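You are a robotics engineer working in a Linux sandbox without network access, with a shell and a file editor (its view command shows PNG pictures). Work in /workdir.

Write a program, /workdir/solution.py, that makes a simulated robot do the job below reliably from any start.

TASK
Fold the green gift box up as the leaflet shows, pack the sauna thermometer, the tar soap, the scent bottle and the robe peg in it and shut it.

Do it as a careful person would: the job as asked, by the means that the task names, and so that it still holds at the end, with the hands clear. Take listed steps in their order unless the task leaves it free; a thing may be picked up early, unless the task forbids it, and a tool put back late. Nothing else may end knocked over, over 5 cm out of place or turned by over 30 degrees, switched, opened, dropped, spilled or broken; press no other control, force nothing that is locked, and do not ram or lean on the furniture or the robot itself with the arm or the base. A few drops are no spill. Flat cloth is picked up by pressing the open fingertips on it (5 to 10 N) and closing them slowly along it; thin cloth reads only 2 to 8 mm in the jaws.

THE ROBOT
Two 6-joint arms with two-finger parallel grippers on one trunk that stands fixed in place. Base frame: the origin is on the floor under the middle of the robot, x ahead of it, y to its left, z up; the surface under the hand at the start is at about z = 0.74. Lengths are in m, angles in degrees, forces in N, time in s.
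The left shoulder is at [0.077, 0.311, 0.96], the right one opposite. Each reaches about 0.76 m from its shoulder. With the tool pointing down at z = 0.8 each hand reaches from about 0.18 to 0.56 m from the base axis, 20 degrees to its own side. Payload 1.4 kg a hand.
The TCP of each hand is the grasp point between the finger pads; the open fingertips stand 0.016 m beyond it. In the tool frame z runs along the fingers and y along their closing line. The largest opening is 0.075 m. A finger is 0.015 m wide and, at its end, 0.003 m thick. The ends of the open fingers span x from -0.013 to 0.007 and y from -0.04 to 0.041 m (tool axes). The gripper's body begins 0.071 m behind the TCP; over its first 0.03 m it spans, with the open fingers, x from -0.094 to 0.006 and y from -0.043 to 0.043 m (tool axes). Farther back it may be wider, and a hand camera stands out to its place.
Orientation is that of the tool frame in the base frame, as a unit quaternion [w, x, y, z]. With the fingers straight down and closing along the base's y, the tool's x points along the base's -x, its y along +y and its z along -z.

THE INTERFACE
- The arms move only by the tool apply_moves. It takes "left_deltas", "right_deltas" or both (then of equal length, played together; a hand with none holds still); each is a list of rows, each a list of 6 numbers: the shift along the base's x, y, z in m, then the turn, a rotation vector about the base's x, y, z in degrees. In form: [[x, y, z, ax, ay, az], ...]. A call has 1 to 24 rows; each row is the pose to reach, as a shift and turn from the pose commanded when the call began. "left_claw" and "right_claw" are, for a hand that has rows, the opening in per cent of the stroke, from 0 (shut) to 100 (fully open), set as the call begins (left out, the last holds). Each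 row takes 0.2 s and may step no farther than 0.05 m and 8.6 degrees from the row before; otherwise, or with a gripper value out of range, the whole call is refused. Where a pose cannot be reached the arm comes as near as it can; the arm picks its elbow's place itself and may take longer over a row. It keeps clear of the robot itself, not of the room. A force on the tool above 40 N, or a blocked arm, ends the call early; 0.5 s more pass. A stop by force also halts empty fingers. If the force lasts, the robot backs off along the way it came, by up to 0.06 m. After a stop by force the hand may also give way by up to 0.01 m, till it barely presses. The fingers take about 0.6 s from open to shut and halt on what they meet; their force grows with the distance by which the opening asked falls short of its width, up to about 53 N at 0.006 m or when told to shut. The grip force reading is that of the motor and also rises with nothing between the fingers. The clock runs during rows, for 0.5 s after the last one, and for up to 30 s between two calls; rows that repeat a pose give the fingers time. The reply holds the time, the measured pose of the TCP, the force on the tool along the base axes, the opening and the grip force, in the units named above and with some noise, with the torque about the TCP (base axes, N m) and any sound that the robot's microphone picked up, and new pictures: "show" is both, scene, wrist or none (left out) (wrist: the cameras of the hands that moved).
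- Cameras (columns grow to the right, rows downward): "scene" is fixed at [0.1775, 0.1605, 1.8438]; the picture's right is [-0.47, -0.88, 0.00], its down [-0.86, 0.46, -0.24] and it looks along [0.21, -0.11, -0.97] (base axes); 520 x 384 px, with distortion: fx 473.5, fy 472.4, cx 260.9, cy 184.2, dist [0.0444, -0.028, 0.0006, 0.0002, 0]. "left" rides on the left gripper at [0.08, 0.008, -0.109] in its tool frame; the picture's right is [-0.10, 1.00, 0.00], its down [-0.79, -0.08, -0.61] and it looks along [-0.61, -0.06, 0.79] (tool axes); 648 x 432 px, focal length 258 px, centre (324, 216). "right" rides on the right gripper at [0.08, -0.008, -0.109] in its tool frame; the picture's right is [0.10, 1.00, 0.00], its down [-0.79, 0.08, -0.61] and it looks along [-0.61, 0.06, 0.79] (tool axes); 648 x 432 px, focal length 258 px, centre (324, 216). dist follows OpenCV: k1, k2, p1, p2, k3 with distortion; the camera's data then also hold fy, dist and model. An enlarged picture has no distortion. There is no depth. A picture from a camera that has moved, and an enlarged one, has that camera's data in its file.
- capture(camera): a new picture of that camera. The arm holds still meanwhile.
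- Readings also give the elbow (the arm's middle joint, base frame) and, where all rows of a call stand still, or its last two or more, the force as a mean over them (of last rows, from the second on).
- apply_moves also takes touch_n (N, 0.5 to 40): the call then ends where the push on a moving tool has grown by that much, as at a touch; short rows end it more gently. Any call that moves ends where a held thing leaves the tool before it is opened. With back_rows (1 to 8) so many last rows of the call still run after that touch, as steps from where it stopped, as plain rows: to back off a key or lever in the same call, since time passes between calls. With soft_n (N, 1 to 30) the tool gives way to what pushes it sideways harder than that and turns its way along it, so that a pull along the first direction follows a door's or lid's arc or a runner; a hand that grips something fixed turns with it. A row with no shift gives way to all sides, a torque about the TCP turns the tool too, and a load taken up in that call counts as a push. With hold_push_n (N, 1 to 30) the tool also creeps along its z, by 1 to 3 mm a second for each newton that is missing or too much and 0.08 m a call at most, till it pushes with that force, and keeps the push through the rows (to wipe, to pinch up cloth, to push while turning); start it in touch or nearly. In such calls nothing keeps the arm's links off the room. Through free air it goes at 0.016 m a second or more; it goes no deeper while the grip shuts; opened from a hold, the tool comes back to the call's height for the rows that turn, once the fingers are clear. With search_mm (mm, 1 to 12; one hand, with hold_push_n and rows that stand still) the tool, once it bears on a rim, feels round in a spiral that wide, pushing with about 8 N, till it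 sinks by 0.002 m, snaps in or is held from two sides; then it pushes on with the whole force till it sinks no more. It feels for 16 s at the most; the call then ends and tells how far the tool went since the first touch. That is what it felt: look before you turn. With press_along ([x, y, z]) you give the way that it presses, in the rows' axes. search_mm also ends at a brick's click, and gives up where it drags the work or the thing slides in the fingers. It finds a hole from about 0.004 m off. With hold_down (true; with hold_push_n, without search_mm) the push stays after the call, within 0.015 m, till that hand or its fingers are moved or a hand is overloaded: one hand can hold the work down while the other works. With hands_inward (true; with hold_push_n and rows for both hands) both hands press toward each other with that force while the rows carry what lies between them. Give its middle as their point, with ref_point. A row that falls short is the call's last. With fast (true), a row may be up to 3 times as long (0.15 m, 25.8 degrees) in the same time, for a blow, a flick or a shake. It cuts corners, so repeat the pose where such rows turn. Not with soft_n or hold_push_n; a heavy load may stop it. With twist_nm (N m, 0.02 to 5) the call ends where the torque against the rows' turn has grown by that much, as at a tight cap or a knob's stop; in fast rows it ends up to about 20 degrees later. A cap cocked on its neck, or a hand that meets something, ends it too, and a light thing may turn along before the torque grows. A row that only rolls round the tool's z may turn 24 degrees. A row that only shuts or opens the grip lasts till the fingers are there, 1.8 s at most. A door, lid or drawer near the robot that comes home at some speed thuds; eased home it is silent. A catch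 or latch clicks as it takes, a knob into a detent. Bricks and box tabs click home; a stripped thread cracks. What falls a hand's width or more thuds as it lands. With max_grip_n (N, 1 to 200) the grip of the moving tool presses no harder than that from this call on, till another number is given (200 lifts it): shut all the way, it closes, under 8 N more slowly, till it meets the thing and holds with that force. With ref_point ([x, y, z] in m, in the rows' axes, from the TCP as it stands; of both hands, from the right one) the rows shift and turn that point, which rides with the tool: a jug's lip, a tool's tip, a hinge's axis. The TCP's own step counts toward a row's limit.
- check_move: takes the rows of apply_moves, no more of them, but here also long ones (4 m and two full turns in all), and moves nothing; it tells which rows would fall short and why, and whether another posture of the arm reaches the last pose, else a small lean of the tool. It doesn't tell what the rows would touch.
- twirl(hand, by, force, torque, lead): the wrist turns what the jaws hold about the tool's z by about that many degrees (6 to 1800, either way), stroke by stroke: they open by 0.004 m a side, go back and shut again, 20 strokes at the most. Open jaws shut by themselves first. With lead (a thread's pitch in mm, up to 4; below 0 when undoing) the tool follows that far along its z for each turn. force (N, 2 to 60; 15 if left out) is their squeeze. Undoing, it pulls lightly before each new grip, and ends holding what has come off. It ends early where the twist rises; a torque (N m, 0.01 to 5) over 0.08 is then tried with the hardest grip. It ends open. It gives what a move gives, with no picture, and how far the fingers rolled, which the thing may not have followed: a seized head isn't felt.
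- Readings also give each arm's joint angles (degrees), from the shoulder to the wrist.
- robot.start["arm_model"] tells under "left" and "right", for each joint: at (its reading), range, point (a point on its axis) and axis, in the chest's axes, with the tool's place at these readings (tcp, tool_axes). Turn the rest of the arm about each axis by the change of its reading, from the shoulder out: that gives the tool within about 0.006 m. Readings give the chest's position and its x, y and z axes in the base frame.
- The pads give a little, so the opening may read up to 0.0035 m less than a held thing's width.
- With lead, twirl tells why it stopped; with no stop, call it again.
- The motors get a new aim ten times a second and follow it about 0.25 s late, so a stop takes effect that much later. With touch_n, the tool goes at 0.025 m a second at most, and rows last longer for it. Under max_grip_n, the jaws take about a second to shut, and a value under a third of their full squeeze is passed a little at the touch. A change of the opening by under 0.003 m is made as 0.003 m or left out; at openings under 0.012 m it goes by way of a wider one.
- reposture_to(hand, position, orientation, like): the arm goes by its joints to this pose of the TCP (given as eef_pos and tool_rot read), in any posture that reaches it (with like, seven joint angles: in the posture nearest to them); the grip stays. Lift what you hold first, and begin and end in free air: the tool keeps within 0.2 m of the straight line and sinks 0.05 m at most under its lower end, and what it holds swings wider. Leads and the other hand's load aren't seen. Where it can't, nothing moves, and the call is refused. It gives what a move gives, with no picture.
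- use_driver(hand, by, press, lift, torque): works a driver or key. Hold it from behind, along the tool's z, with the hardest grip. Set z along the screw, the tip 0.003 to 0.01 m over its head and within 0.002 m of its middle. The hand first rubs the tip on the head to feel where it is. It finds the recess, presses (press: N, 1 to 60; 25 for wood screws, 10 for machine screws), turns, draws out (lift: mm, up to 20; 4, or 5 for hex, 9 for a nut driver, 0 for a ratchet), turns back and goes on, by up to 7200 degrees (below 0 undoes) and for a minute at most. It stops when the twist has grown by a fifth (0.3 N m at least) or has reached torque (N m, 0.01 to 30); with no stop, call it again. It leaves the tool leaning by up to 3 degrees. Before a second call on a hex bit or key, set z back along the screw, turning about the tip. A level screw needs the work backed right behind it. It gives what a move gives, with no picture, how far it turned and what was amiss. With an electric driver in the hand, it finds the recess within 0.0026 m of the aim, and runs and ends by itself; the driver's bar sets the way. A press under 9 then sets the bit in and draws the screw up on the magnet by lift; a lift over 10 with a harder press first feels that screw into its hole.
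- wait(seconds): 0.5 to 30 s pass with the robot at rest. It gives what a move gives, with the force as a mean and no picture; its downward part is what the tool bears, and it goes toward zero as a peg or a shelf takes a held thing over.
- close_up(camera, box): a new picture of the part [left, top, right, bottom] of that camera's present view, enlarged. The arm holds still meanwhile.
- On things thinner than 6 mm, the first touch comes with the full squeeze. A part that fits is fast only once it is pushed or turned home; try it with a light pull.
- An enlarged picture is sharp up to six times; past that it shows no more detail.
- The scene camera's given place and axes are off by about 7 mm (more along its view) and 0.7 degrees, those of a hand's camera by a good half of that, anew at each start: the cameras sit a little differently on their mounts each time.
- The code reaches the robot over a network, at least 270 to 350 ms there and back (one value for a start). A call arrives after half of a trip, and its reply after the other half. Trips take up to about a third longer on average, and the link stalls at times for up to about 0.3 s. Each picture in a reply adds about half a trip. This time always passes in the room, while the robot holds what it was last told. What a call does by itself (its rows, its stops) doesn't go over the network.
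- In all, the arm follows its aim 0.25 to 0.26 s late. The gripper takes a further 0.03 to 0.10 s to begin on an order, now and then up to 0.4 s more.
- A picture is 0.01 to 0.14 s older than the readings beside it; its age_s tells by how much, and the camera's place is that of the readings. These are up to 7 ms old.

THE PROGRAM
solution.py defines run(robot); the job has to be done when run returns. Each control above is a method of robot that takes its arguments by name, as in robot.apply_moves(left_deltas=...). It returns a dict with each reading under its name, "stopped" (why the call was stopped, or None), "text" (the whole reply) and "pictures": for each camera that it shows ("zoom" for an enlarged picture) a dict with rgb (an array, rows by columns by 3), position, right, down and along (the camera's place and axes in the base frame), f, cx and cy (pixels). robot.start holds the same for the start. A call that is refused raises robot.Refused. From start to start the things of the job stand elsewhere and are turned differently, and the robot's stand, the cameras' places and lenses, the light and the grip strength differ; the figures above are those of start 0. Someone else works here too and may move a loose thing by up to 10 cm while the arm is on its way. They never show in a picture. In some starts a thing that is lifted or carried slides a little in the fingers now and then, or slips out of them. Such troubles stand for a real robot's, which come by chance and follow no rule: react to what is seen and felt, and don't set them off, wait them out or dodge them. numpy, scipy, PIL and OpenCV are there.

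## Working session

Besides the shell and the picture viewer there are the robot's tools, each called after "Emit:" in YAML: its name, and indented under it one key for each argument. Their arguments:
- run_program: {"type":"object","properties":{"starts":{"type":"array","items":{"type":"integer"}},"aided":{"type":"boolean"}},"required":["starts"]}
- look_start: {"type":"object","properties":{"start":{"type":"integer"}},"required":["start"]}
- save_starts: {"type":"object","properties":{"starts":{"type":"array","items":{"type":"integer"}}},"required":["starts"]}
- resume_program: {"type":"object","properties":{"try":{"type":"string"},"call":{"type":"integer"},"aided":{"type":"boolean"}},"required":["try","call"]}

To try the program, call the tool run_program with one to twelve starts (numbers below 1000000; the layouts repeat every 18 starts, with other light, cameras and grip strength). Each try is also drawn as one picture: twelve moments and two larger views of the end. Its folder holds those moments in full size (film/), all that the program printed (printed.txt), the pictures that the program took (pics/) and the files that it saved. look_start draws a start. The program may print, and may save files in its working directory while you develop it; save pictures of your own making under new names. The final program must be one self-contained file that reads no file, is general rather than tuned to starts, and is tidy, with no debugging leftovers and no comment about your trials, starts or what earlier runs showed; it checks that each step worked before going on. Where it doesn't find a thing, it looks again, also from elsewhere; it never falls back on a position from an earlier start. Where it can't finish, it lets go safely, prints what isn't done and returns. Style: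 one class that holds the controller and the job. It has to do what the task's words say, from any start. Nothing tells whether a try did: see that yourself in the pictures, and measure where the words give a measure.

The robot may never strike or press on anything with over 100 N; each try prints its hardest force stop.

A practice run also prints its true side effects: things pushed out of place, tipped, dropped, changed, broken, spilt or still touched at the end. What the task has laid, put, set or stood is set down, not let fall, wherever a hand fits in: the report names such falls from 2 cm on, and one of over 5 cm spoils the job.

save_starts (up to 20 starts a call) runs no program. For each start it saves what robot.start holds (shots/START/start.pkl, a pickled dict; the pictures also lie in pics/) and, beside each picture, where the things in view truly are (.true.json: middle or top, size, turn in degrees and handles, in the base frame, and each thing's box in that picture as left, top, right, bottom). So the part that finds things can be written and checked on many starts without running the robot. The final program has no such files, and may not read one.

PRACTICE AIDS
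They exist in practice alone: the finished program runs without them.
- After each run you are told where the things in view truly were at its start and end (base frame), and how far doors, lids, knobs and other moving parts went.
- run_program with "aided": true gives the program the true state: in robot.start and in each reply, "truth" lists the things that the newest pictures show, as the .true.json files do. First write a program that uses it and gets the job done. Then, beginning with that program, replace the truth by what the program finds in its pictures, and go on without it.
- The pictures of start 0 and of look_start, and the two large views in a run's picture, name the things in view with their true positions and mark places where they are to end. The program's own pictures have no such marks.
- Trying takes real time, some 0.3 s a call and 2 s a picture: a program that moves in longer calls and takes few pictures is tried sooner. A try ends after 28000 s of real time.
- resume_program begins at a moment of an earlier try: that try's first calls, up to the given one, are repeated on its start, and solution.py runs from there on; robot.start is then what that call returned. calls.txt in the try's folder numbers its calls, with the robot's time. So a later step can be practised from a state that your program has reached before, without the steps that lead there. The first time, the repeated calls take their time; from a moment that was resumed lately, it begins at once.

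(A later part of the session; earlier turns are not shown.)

```bash
cd /workdir; cat solution.py; wc -l dev/*.py
```

```text
import sys; sys.path.insert(0,'/workdir/dev')
from ex import *
def run(robot):
    C=begin(robot,'037_start0/drag'); L,R=C.L,C.R
    look(C)
    hold(C,R,btool(C,[30,85,3],90,25,90),n=20); look(C)
    sweep(C,L,'sideL',-.04,1,tilt=15); print(C.state())
    unhold(C,R); park(C,L,R); look(C); mark(C,'far')
  109 dev/boxmodel.py
   16 dev/cal1.py
   34 dev/cal2.py
   11 dev/cal3.py
   28 dev/cal4.py
  119 dev/core.py
  187 dev/ctl.py
  207 dev/ex.py
   36 dev/fitcoll.py
   34 dev/fold1.py
   23 dev/tips.py
   31 dev/x1.py
   33 dev/x_cal.py
  868 total
```

```bash
cd /workdir; cat dev/core.py dev/boxmodel.py dev/ctl.py
```

```text
import numpy as np, cv2
from scipy.spatial.transform import Rotation as Rot

def rot(axis, deg):
    axis=np.asarray(axis,float)
    return Rot.from_rotvec(axis/np.linalg.norm(axis)*np.radians(deg)).as_matrix()
def pose(R=np.eye(3), p=(0,0,0)):
    T=np.eye(4); T[:3,:3]=R; T[:3,3]=p; return T
def about(point, axis, deg):
    R=rot(axis,deg); point=np.asarray(point,float); return pose(R, point-R@point)
def inv(T):
    return pose(T[:3,:3].T, -T[:3,:3].T@T[:3,3])
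def apply(T,P):
    return np.asarray(P,float)@T[:3,:3].T+T[:3,3]
def rotvec(R): return Rot.from_matrix(R).as_rotvec()
def expm(w): return Rot.from_rotvec(w).as_matrix()
def quat(q): return Rot.from_quat([q[1],q[2],q[3],q[0]]).as_matrix()
def unit(v):
    v=np.asarray(v,float); return v/np.linalg.norm(v)
X,Y,Z=np.eye(3)
DOWN=np.diag([-1.,1,-1])

class Kin:
    def __init__(s, model, chest):
        idx=[0,1,3,4,5,6]
        s.at=np.array(model['at'])[idx]; s.rng=np.array(model['range'])[idx]
        s.pt=apply(chest,np.array(model['point'])[idx]); s.ax=np.array(model['axis'])[idx]@chest[:3,:3].T
        s.ax/=np.linalg.norm(s.ax,axis=1)[:,None]
        U,_,V=np.linalg.svd(np.array(model['tool_axes']).T)
        s.T0=chest@pose(U@V,model['tcp'])
    def fk(s,q,full=False):
        M=np.eye(4); pts=[];axs=[]
        Rs=Rot.from_rotvec(s.ax*np.radians(q-s.at)[:,None]).as_matrix()
        for i in range(6):
            pts.append(M[:3,:3]@s.pt[i]+M[:3,3]); axs.append(M[:3,:3]@s.ax[i])
            M=M@pose(Rs[i],s.pt[i]-Rs[i]@s.pt[i])
        T=M@s.T0
        return (T,np.array(pts),np.array(axs)) if full else T
    def jac(s,q):
        T,p,a=s.fk(q,True)
        return T,np.vstack([np.cross(a,T[:3,3]-p).T,a.T])
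    def ik(s,G,q=None,n=60):
        q=(s.at if q is None else q).copy()
        W=np.array([1,1,1,.2,.2,.2])
        for _ in range(n):
            T,J=s.jac(q)
            e=np.r_[G[:3,3]-T[:3,3],rotvec(G[:3,:3]@T[:3,:3].T)]
            if np.abs(e*W).max()<2e-5: break
            Jw=J*W[:,None]
            d=np.degrees(np.linalg.solve(Jw.T@Jw+1e-4*np.eye(6),Jw.T@(e*W)))
            d*=min(1,20/np.abs(d).max())
            q=np.clip(q+d,s.rng[:,0],s.rng[:,1])
        return q,np.linalg.norm(e[:3]),np.degrees(np.linalg.norm(e[3:]))

def cam_pose(p):
    R=np.stack([p['right'],p['down'],p['along']],1); U,_,V=np.linalg.svd(R)
    return pose(U@V,p['position'])
def pixels(p,Pc):
    z=np.maximum(Pc[...,2],1e-3); x=Pc[...,0]/z; y=Pc[...,1]/z
    if 'dist' in p:
        k1,k2,p1,p2,k3=p['dist'];r=np.minimum(x*x+y*y,1.5);g=1+k1*r+k2*r*r+k3*r**3
        x,y=x*g+2*p1*x*y+p2*(r+2*x*x),y*g+p1*(r+2*y*y)+2*p2*x*y
    return np.stack([p['cx']+p['f']*x,p['cy']+p.get('fy',p['f'])*y],-1)

class Arms:
    """Absolute-pose front end."""
    def __init__(s, robot):
        s.robot=robot; st=robot.start; s.r=dict(st)
        chest=pose(np.array(st['chest axes']).T,st['chest position'])
        s.kin={h:Kin(st['arm_model'][h],chest) for h in ('left','right')} if 'arm_model' in st else None
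        s.cmd={h:s.read(h) for h in ('left','right')}
        s.truth={}; s.note(st); s.log=[]
    def note(s,r):
        for t in r.get('truth',[]) or []:
            s.truth[t['name'].replace('green gift box ','')]=t
    def read(s,h): return pose(quat(s.r[h+'_tool_rot']),s.r[h+'_eef_pos'])
    def q(s,h): return np.array(s.r[h+'_joint angles'])[[0,1,3,4,5,6]]
    def force(s,h): return np.array(s.r[h+'_contact_force'])
    def split(s,A,B,step,turn):
        w=rotvec(B[:3,:3]@A[:3,:3].T); d=B[:3,3]-A[:3,3]
        return max(1,int(np.ceil(max(np.linalg.norm(d)/step,np.degrees(np.linalg.norm(w))/turn)-1e-6)))
    def go(s,left=None,right=None,step=0.03,turn=7,hold=0,**kw):
        ways={h:(w if isinstance(w,list) else [w]) for h,w in (('left',left),('right',right)) if w is not None}
        n=max(len(w) for w in ways.values())
        rows={h:[] for h in ways}; cur={h:s.cmd[h] for h in ways}
        for i in range(n):
            nxt={h:w[min(i,len(w)-1)] for h,w in ways.items()}
            m=max(s.split(cur[h],nxt[h],step,turn) for h in ways)
            for h in ways:
                A,B=cur[h],nxt[h]; w=rotvec(B[:3,:3]@A[:3,:3].T)
                rows[h]+=[pose(expm(w*k/m)@A[:3,:3],A[:3,3]+(B[:3,3]-A[:3,3])*k/m) for k in range(1,m+1)]
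            cur=nxt
        for h in ways: rows[h]+=[rows[h][-1]]*hold
        N=len(rows[h])
        for i in range(0,N,24):
            a=dict(kw)
            if i+24<N: a.pop('show',None)
            for h in ways:
                A=s.cmd[h]
                a[h+'_deltas']=[np.r_[T[:3,3]-A[:3,3],np.degrees(rotvec(T[:3,:3]@A[:3,:3].T))].tolist() for T in rows[h][i:i+24]]
            r=s.robot.apply_moves(**a); s.r.update(r); s.note(r)
            for h in ways: s.cmd[h]=rows[h][min(i+24,N)-1]
            if r['stopped']:
                print('STOPPED',r['stopped'])
                for h in ways: s.cmd[h]=s.read(h)
                break
        return r
    def snap(s,cam):
        r=s.robot.capture(camera=cam); s.note(r); return r['pictures'][cam]
    def box(s):
        b=s.truth['green gift box']
        return pose(rot(Z,b['yaw']),[b['centre'][0],b['centre'][1],0.74])
    def angles(s):
        return {k:t['now'] for k,t in s.truth.items() if 'now' in t}
def tool(p,yaw=0,tilt=0,toward=0):
    """fingers down, turned by yaw; then leaned by tilt so that they point toward the heading 'toward'."""
    d=rot(Z,toward)@X
    return pose(rot(np.cross(d,Z),tilt)@rot(Z,yaw)@DOWN,p)
np.set_printoptions(precision=4,suppress=True,linewidth=200)
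from core import *
from scipy import ndimage
TH=0.003
def mirror(P): return [(-x,y) for x,y in P][::-1]
def sym(P): return P+mirror(P)
def _panels():
    # name: parent, pivot (x, y), axis, outline in mm in the flat blank (counter-clockwise)
    P={'base':(None,None,None,sym([(101.5,-81.5),(101.5,81.5)])),
       'front':('base',(0,-81.5),-X,sym([(103.6,-129.6),(103.6,-86),(101.5,-81.5)])),
       'top':('front',(0,-129.6),-X,sym([(99.3,-136.3),(99.7,-129.6)])),
       'inner':('top',(0,-136.3),-X,sym([(39,-183),(41,-186),(72,-186),(74,-183),(96.5,-183),(99.3,-136.3)])),
       'back':('base',(0,81.5),X,sym([(101.5,81.5),(101.5,129.7)])),
       'lid':('back',(0,129.7),X,sym([(97.7,129.7),(97.7,282.7)])),
       'flap':('lid',(0,282.7),X,sym([(92,282.7),(80.5,322.4)]))}
    for s,n in ((1,'R'),(-1,'L')):
        f=(lambda Q:Q) if s>0 else mirror
        P['side'+n]=('base',(101.5*s,0),-Y*s,f([(101.5,-79),(150,-79),(150,79),(101.5,79)]))
        P['fear'+n]=('side'+n,(0,-78.2),-X,f([(105.2,-138.6),(138.4,-138.6),(148.2,-119.5),(148.2,-79),(105.2,-79)]))
        P['bear'+n]=('side'+n,(0,78.2),X,f([(105,79),(148.2,79),(148.2,114.5),(138,133.7),(105,133.7)]))
        P['wing'+n]=('lid',(97.2*s,0),-Y*s,f([(97.7,136.3),(105,137.5),(113,142.5),(121,151),(129,163.5),(137.2,179.5),(137.2,261),(97.7,276)]))
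    return {k:(a,None if b is None else np.array([b[0],b[1],TH*500])/1000,c,np.array(d)/1000) for k,(a,b,c,d) in P.items()}
PANELS=_panels()
NAMES={'front wall':'front','wall top':'top','inner wall':'inner','back wall':'back','lid':'lid','lid flap':'flap','right side':'sideR','left side':'sideL','right front ear':'fearR','left front ear':'fearL','right back ear':'bearR','left back ear':'bearL','right lid wing':'wingR','left lid wing':'wingL'}
def frames(ang):
    F={}
    for k,(par,pv,ax,_) in PANELS.items():
        F[k]=np.eye(4) if par is None else F[par]@about(pv,ax,ang.get(k,0.))
    return F
def greenness(rgb):
    f=rgb.astype(np.float32)
    return (f[...,1]-f[...,0])/(f[...,1]+f[...,0]+12)
def flat_outline(gap=0.003):
    """points and outward normals on the blank's free edge"""
    polys=[(p[3]*1000).astype(np.float32) for p in PANELS.values()]
    pts=[];nrm=[]
    for *_,O in PANELS.values():
        for a,b in zip(O,np.roll(O,-1,0)):
            L=np.linalg.norm(b-a); n=np.array([b[1]-a[1],a[0]-b[0]])/L; m=max(1,int(L/gap))
            for t in (np.arange(m)+.5)/m:
                p=a+(b-a)*t
                if all(cv2.pointPolygonTest(Q,tuple(map(float,(p+n*d)*1000)),False)<0 for Q in polys for d in (.001,.004,.007)):
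                    pts.append(p);nrm.append(n)
    return np.array(pts),np.array(nrm)
OUT,OUTN=flat_outline()
def sample(img,uv):
    return ndimage.map_coordinates(img,[uv[...,1]-.5,uv[...,0]-.5],order=1,mode='nearest')
def balanced(pic):
    im=pic['rgb'].astype(np.float32)
    g=pic.get('white')
    if g is None: g=im[350:420,240:400].reshape(-1,3).mean(0)
    return im*(g[1]/g)
def fit_flat(pic,T,prior=(0.02,0.1),draw=None,th=TH):
    """T: box frame in the camera frame, refined."""
    rgb=balanced(pic); H,W=rgb.shape[:2]
    G=cv2.GaussianBlur(greenness(rgb),(0,0),.7); V=rgb.mean(2); D=cv2.GaussianBlur(rgb[...,0]-rgb[...,1],(0,0),.6)
    T0=T.copy()
    for reach in (30,20,12,8,5,4,3,3):
        P=np.c_[OUT,np.full(len(OUT),th)]; N=np.c_[OUTN,np.zeros(len(OUT))]
        eye=inv(T)[:3,3]
        P[((eye-P)*N).sum(1)>0,2]=0
        Pc=apply(T,P); uv=pixels(pic,Pc)
        t=pixels(pic,apply(T,P+np.cross(Z,N)*.001))-uv; n=np.c_[t[:,1],-t[:,0]]/np.linalg.norm(t,axis=1)[:,None]
        n*=np.sign(((pixels(pic,apply(T,P+N*.001))-uv)*n).sum(1))[:,None]
        ok=(Pc[:,2]>.03)&(uv>3).all(1)&(uv<[W-3,H-3]).all(1)
        s=np.arange(-reach-3,reach+3.01,.5)
        L=uv[:,None]+n[:,None]*s[None,:,None]
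        g=sample(G,L); d=sample(D,L)
        score=(d[:,8:-4]-d[:,4:-8])*((g[:,:-12]>.06)&(g[:,12:]<-.02))
        score=score*((L[:,12:]>1).all(2)&(L[:,12:]<[W-1,H-1]).all(2))
        k=np.clip(score.argmax(1),1,score.shape[1]-2); i=np.arange(len(k))
        a,b,c=score[i,k-1],score[i,k],score[i,k+1]
        off=s[6:-6][k]+.25*np.clip((a-c)/np.minimum(a-2*b+c,-1e-6),-1,1)
        ok&=b>8
        if ok.sum()<20: return T,0,9,None
        P,n,tgt=P[ok],n[ok],(uv+n*off[:,None])[ok]
        for it in range(5):
            Pc=apply(T,P); uv=pixels(pic,Pc); r=((tgt-uv)*n).sum(1)
            J=np.stack([((pixels(pic,Pc+1e-5*e)-uv)*n).sum(1)/1e-5 for e in np.eye(3)],1)
            J=np.c_[J,np.cross(Pc,J)]
            w=1/(1+(r/max(.6,reach/5))**2)
            E=T@inv(T0); e0=np.r_[E[:3,3],rotvec(E[:3,:3])]
            Lp=np.diag([1/prior[0]**2]*3+[1/prior[1]**2]*3)
            Hs=J.T@(J*w[:,None])+Lp
            dx=np.linalg.solve(Hs,J.T@(w*r)-Lp@e0)
            T=pose(expm(dx[3:]),dx[:3])@T
    if draw is not None:
        for u in pixels(pic,apply(T,np.c_[OUT,np.full(len(OUT),th)])): 
            if 0<u[0]<W and 0<u[1]<H: draw[int(u[1]),int(u[0])]=(255,255,0)
        for u in tgt: 
            if 0<u[0]<W and 0<u[1]<H: draw[int(u[1]),int(u[0])]=(255,0,0)
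    return T,(np.abs(r)<1).sum(),np.sqrt((w*r*r).sum()/w.sum()),np.linalg.inv(Hs)
def finger_tips(pic,white,guess):
    """apex pixel of each finger near the guessed pixels"""
    im=pic['rgb'].astype(np.float32)*(white[1]/white); k=pic['f']/257.6
    up=int(max(1,round(4/k)))
    im=cv2.resize(im,None,fx=up,fy=up,interpolation=cv2.INTER_CUBIC); k*=up
    im=cv2.GaussianBlur(im,(0,0),k*.25)
    g=im[...,1]; out=[]
    for u in guess*up:
        x0,y0=int(max(0,u[0]-24*k)),int(max(0,u[1]-24*k))
        w=im[y0:int(u[1]+34*k),x0:int(u[0]+24*k)]
        dark=(np.abs(greenness(w))<.09)&(w[...,1]<1.45*white[1]+12)
        dark=cv2.morphologyEx(dark.astype(np.uint8),cv2.MORPH_OPEN,np.ones((int(1.3*k),)*2,np.uint8))
        n,lab=cv2.connectedComponents(dark)
        ids=np.bincount(lab[-1],minlength=n); ids[0]=0
        ys,xs=np.nonzero(lab==ids.argmax())
        top=ys<ys.min()+2.5*k
        out.append([(x0+xs[top].mean()+.5)/up,(y0+ys.min())/up])
    return np.array(out)
from boxmodel import *
from scipy.optimize import least_squares
import pickle, os
TIP=pose(p=[0,0,.016])
MOUNT={'left':pose(expm(np.radians([-28.4346,-31.37,91.7433])),[.08,.008,-.1092]),'right':pose(expm(np.radians([-30.5651,-27.7386,81.0926])),[.08,-.008,-.1092])}
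BAND=np.array([.25,.85,.45,.42,.45,.42]); BIAS=np.array([0,.15,0,0,0,0])
KP=np.array([80,80,80,10,10,10.])
FLEX=np.array([.02,.02,.02,.7,.7,.7])
APEX=np.array([.0063,.0018,.0152]); PLAY=np.array([.15,.06,.04,.04,.07,.05])
class Hand:
    def __init__(s,name,model,chest):
        s.name=name; s.kin=Kin(model,chest); s.off=np.zeros(6); s.mount=MOUNT[name].copy(); s.lean=np.zeros(6)
        s.views=[]; s.tips=[]; s.shift=np.zeros(3); s.F=np.zeros(6)
    def update(s,r):
        n=s.name
        s.read=pose(quat(r[n+'_tool_rot']),r[n+'_eef_pos']); s.qr=np.array(r[n+'_joint angles'])[[0,1,3,4,5,6]]
        s.force=np.array(r[n+'_contact_force']); s.width=r[n+'_grip_width']
    def sag(s,q):
        T,p,a=s.kin.fk(q,True); d=np.zeros(6)
        d[3]=.7*a[3]@np.cross(p[4]+apply(T,[-.044,0,-.1])-2*p[3],[0,0,-9.81*.7])
        return d
    def state(s):
        return s.qr+s.sag(s.qr)-PLAY*s.lean-FLEX*s.torque(s.qr,s.F), inv(s.kin.fk(s.qr))@s.read
    def true(s):
        q,D=s.state()
        return pose(p=s.shift)@s.kin.fk(q+s.off)@D
    @property
    def tip(s): return s.true()@TIP
    def resync(s):
        s.cmd=s.read.copy(); s.F=np.zeros(6); s.lean[:]=0; s.q=s.state()[0]+s.off
    def torque(s,q,F):
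        T,p,a=s.kin.fk(q,True)
        return np.cross(a,(T@TIP)[:3,3]-p)@F[:3]+a@F[3:]
    def give(s,q,F): return s.torque(q,F)*(np.degrees(1/KP)+FLEX)
    def fk(s,q): return pose(p=s.shift)@s.kin.fk(q)@TIP
    @property
    def goal(s): return s.fk(s.q)
    def solve(s,T,q=None):
        q,e,er=s.kin.ik(pose(p=-s.shift)@T@inv(TIP),s.q if q is None else q)
        ok=e<.001 and er<.3 and ((q-s.off>s.kin.rng[:,0]+2)&(q-s.off<s.kin.rng[:,1]-2)).all()
        return q,ok
class Ctl:
    def __init__(s,robot,key=None):
        s.robot=robot; st=robot.start; s.truth={}; s.r=st
        if 'arm_model' not in st or key:
            st0=pickle.load(open(f'/workdir/shots/{key}/start.pkl','rb'))
        else: st0=st
        chest=pose(p=[0,0,.96])
        s.hands={h:Hand(h,st0['arm_model'][h],chest) for h in ('left','right')}
        s.L,s.R=s.hands['left'],s.hands['right']
        for h in s.hands.values():
            h.update(st); h.white=st0['pictures'][h.name]['rgb'][350:420,240:400].reshape(-1,3).mean(0)
        s.B=None; s.boxprior=np.array([.2,.2,.2])
        if key is not None and os.path.exists(f'/workdir/dev/cal_{key}.pkl'):
            c=pickle.load(open(f'/workdir/dev/cal_{key}.pkl','rb')); s.B=c['B']
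            for h in s.hands.values(): h.off,h.mount,h.shift=c[h.name]
        for h in s.hands.values(): h.resync()
        s.note(st)
    def note(s,r):
        for t in r.get('truth',[]) or []:
            s.truth[t['name'].replace('green gift box ','')]=t
    def box(s):
        b=s.truth['green gift box']
        return pose(rot(Z,b['yaw']),[b['centre'][0],b['centre'][1],0.74])
    def state(s):
        b=s.truth['green gift box']
        return f"box {b['centre']} {b['yaw']} tilt {b['tilt']} "+' '.join(f"{v}={s.truth[k]['now']:.0f}" for k,v in NAMES.items() if k in s.truth and abs(s.truth[k]['now'])>.5)
    def send(s,Q,ff=1,**kw):
        """Q: hand -> rows of true joint angles"""
        rows={h:[] for h in Q}; last={h:h.cmd for h in Q}
        for items in zip(*Q.values()):
            nxt={}
            for h,(q,F) in zip(Q,items):
                h.lean=np.clip(h.lean+(q-h.q)/.25,-1,1); h.q=q; h.F=F
                nxt[h]=h.kin.fk(q-h.off-h.sag(q)+ff*(BAND+PLAY)*h.lean-BIAS+h.give(q,F))
            W={h:rotvec(nxt[h][:3,:3]@last[h][:3,:3].T) for h in Q}
            m=int(max(max(np.linalg.norm(nxt[h][:3,3]-last[h][:3,3])/.048,np.degrees(np.linalg.norm(W[h]))/8.3) for h in Q))+1
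            for h in Q: rows[h]+=[pose(expm(W[h]*k/m)@last[h][:3,:3],last[h][:3,3]+(nxt[h][:3,3]-last[h][:3,3])*k/m) for k in range(1,m+1)]
            last=nxt
        N=len(rows[h]); m=int(np.ceil(N/np.ceil(N/24)))
        for i in range(0,N,m):
            a=dict(kw)
            if i+m<N: a.pop('show',None)
            for h in Q:
                a[h.name+'_deltas']=[np.r_[T[:3,3]-h.cmd[:3,3],np.degrees(rotvec(T[:3,:3]@h.cmd[:3,:3].T))].tolist() for T in rows[h][i:i+m]]
                h.cmd=rows[h][i:i+m][-1]
            r=s.robot.apply_moves(**a); s.r=r; s.note(r)
            for h in s.hands.values(): h.update(r)
            extra=[l for l in r['text'].split('\n') if not l.startswith(('t:','left_','right_','chest','left joints','right joints','stops so far'))]
            if extra: print('   TEXT',extra)
            if r['stopped']:
                print('   STOPPED',r['stopped'])
                for h in Q: h.resync()
                break
            for h in Q:
                if h.name+' hand out of reach' in r['text']: h.resync(); raise SystemExit('out of reach')
        return r
    def go(s,left=None,right=None,step=0.03,turn=6,hold=0,joint=False,dF=3,**kw):
        ways={s.hands[h]:(w if isinstance(w,list) else [w]) for h,w in (('left',left),('right',right)) if w is not None}
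        ways={h:[(x[0],np.r_[x[1],np.cross(x[2]-x[0][:3,3],x[1])+(x[3] if len(x)>3 else 0) if len(x)>2 else np.zeros(3)]) if isinstance(x,tuple) else (x,np.zeros(6)) for x in w] for h,w in ways.items()}
        Q={h:[] for h in ways}; q={h:h.q for h in ways}; F={h:h.F for h in ways}
        for i in range(max(len(w) for w in ways.values())):
            A={h:h.fk(q[h]) for h in ways}; B={h:w[min(i,len(w)-1)][0] for h,w in ways.items()}; G={h:w[min(i,len(w)-1)][1] for h,w in ways.items()}
            W={h:rotvec(B[h][:3,:3]@A[h][:3,:3].T) for h in ways}
            m=max(1,*[int(np.ceil(max(np.linalg.norm(B[h][:3,3]-A[h][:3,3])/step,np.degrees(np.linalg.norm(W[h]))/turn,np.linalg.norm(G[h]-F[h])/dF)-1e-2)) for h in ways])
            if joint:
                q1={h:h.solve(B[h],h.kin.at if joint=='home' else q[h]) for h in ways}
                for h in ways:
                    if not q1[h][1]: raise RuntimeError(f'unreachable {h.name} {q1[h][0]}')
                while True:
                    P={h:[q[h]+(q1[h][0]-q[h])*k/m for k in range(m+1)] for h in ways}
                    Ts=[[h.kin.fk(x) for x in P[h]] for h in ways]
                    if all(np.linalg.norm(a[:3,3]-b[:3,3])<step*1.05 and np.degrees(np.linalg.norm(rotvec(a[:3,:3].T@b[:3,:3])))<turn*1.05 for T in Ts for a,b in zip(T,T[1:])): break
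                    m+=1
                for h in ways: Q[h]+=[(P[h][k],F[h]+(G[h]-F[h])*k/m) for k in range(1,m+1)]; q[h]=P[h][-1]
            else:
              for h in ways:
                for k in range(1,m+1):
                    T=pose(expm(W[h]*k/m)@A[h][:3,:3],A[h][:3,3]+(B[h][:3,3]-A[h][:3,3])*k/m)
                    q[h],ok=h.solve(T,q[h])
                    if not ok: raise RuntimeError(f'unreachable {h.name} {q[h]} {T[:3,3]}')
                    Q[h].append((q[h],F[h]+(G[h]-F[h])*k/m))
            F=G
        for h in ways: Q[h]+=[Q[h][-1]]*hold
        return s.send(Q,**kw)
    def move(s,h,way,claw=None,**kw):
        if claw is not None: kw[h.name+'_claw']=claw
        return s.go(**{h.name:way},**kw)
    def snap(s,cam):
        r=s.robot.capture(camera=cam); s.note(r); p=r['pictures'][cam]
        if cam in s.hands: p['white']=s.hands[cam].white
        return p
    def zoom(s,P,half=45,cam='scene'):
        p=s.robot.start['pictures']['scene'] if not hasattr(s,'scene') else s.scene
        u=pixels(p,apply(inv(cam_pose(p)),P))
        u=np.clip(u,[half,half*.74],[520-half,384-half*.74])
        r=s.robot.close_up(camera=cam,box=[float(u[0]-half),float(u[1]-half*.738),float(u[0]+half),float(u[1]+half*.738)]); s.note(r)
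        return r['pictures']['zoom']
    def measure_tips(s,h):
        r=s.robot.close_up(camera=h.name,box=[216,130,432,274]); p=r['pictures']['zoom']
        E=inv(h.read)@cam_pose(p); sub=inv(MOUNT[h.name])@E; sub[:3,3]=0
        Rz=MOUNT[h.name][:3,:3].T@E[:3,:3]
        P=np.array([APEX*[1,-1,1]-[0,h.width/2,0],APEX+[0,h.width/2,0]])
        t=finger_tips(p,h.white,pixels(p,apply(inv(E),P)))
        d=np.c_[(t-[p['cx'],p['cy']])/p['f'],[1,1]]
        h.tips.append((h.width,d,Rz))
    def view(s,h):
        p=s.snap(h.name); C=h.true()@h.mount
        T,n,rms,cov=fit_flat(p,inv(C)@s.B)
        if n>60: h.views.append((*h.state(),T,cov))
        return n,rms
    def calibrate(s):
        H=list(s.hands.values()); B0=s.B
        def res(x,raw=False):
            Bw=about(B0[:3,3],Z,x[30])@pose(p=[x[31]/1000,x[32]/1000,0])@B0; r=[]
            for i,h in enumerate(H):
                y=x[15*i:15*i+15]; M=MOUNT[h.name]@pose(expm(np.radians(y[9:12])),y[6:9]/1000); A=inv(Bw)@pose(p=y[12:]/1000)
                for q,D,T,cov in h.views:
                    E=T@A@h.kin.fk(q+y[:6])@D@M; e=np.r_[E[:3,3],rotvec(E[:3,:3])]
                    r.append(np.r_[(apply(E,[0,0,.15])-[0,0,.15])*1000,np.degrees(e[3:])] if raw else np.linalg.solve(np.linalg.cholesky(cov*.3+np.diag([.0005**2]*3+[.0015**2]*3)),e))
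                if raw: continue
                for w,d,Rz in h.tips[:1]:
                    P=apply(inv(M),[APEX*[1,-1,1]-[0,w/2,0],APEX+[0,w/2,0]])
                    r.append((P[:,:2]/P[:,2:]-d[:,:2]).ravel()/.001)
                r+=[y[:6]/2.5,y[6:9]/4.5,y[9:12]/.45,y[12:]/5]
            return np.array(r) if raw else np.concatenate(r+[x[30:]/s.boxprior])
        o=least_squares(res,np.zeros(33),loss='soft_l1'); x=o.x
        for i,h in enumerate(H):
            y=x[15*i:15*i+15]; h.q=h.q+y[:6]-h.off; h.off=y[:6]; h.shift=y[12:]/1000; h.mount=MOUNT[h.name]@pose(expm(np.radians(y[9:12])),y[6:9]/1000)
            print(h.name,y.round(2))
        s.B=about(B0[:3,3],Z,x[30])@pose(p=[x[31]/1000,x[32]/1000,0])@B0
        print('box shift',x[30:].round(2),'cost',round(o.cost,1),'mean res',np.abs(res(x,True)).mean(0).round(2))
    def tbox(s):
        """box pose from the truth: least squares over the pivots seen lately"""
        b=s.truth['green gift box']; B=s.box()
        T=s.r.get('truth') or []
        fresh={t['name'].replace('green gift box ',''):t for t in T}
        ang={v:s.truth[k]['now'] for k,v in NAMES.items() if k in s.truth}; F=frames(ang)
        P=[[0,0]];Q=[b['centre'][:2]]
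        for k,v in NAMES.items():
            if k in fresh and v in ('front','back','sideL','sideR','lid','flap','top','inner'):
                P.append(apply(F[v],PANELS[v][1])[:2]); Q.append(fresh[k]['pivot'][:2])
        P=np.array(P);Q=np.array(Q)
        if len(P)<3: return B
        p=P-P.mean(0);q=Q-Q.mean(0); a=np.degrees(np.arctan2((p[:,0]*q[:,1]-p[:,1]*q[:,0]).sum(),(p*q).sum()))
        R=rot(Z,a); t=Q.mean(0)-R[:2,:2]@P.mean(0)
        return pose(R,[t[0],t[1],.74])
```

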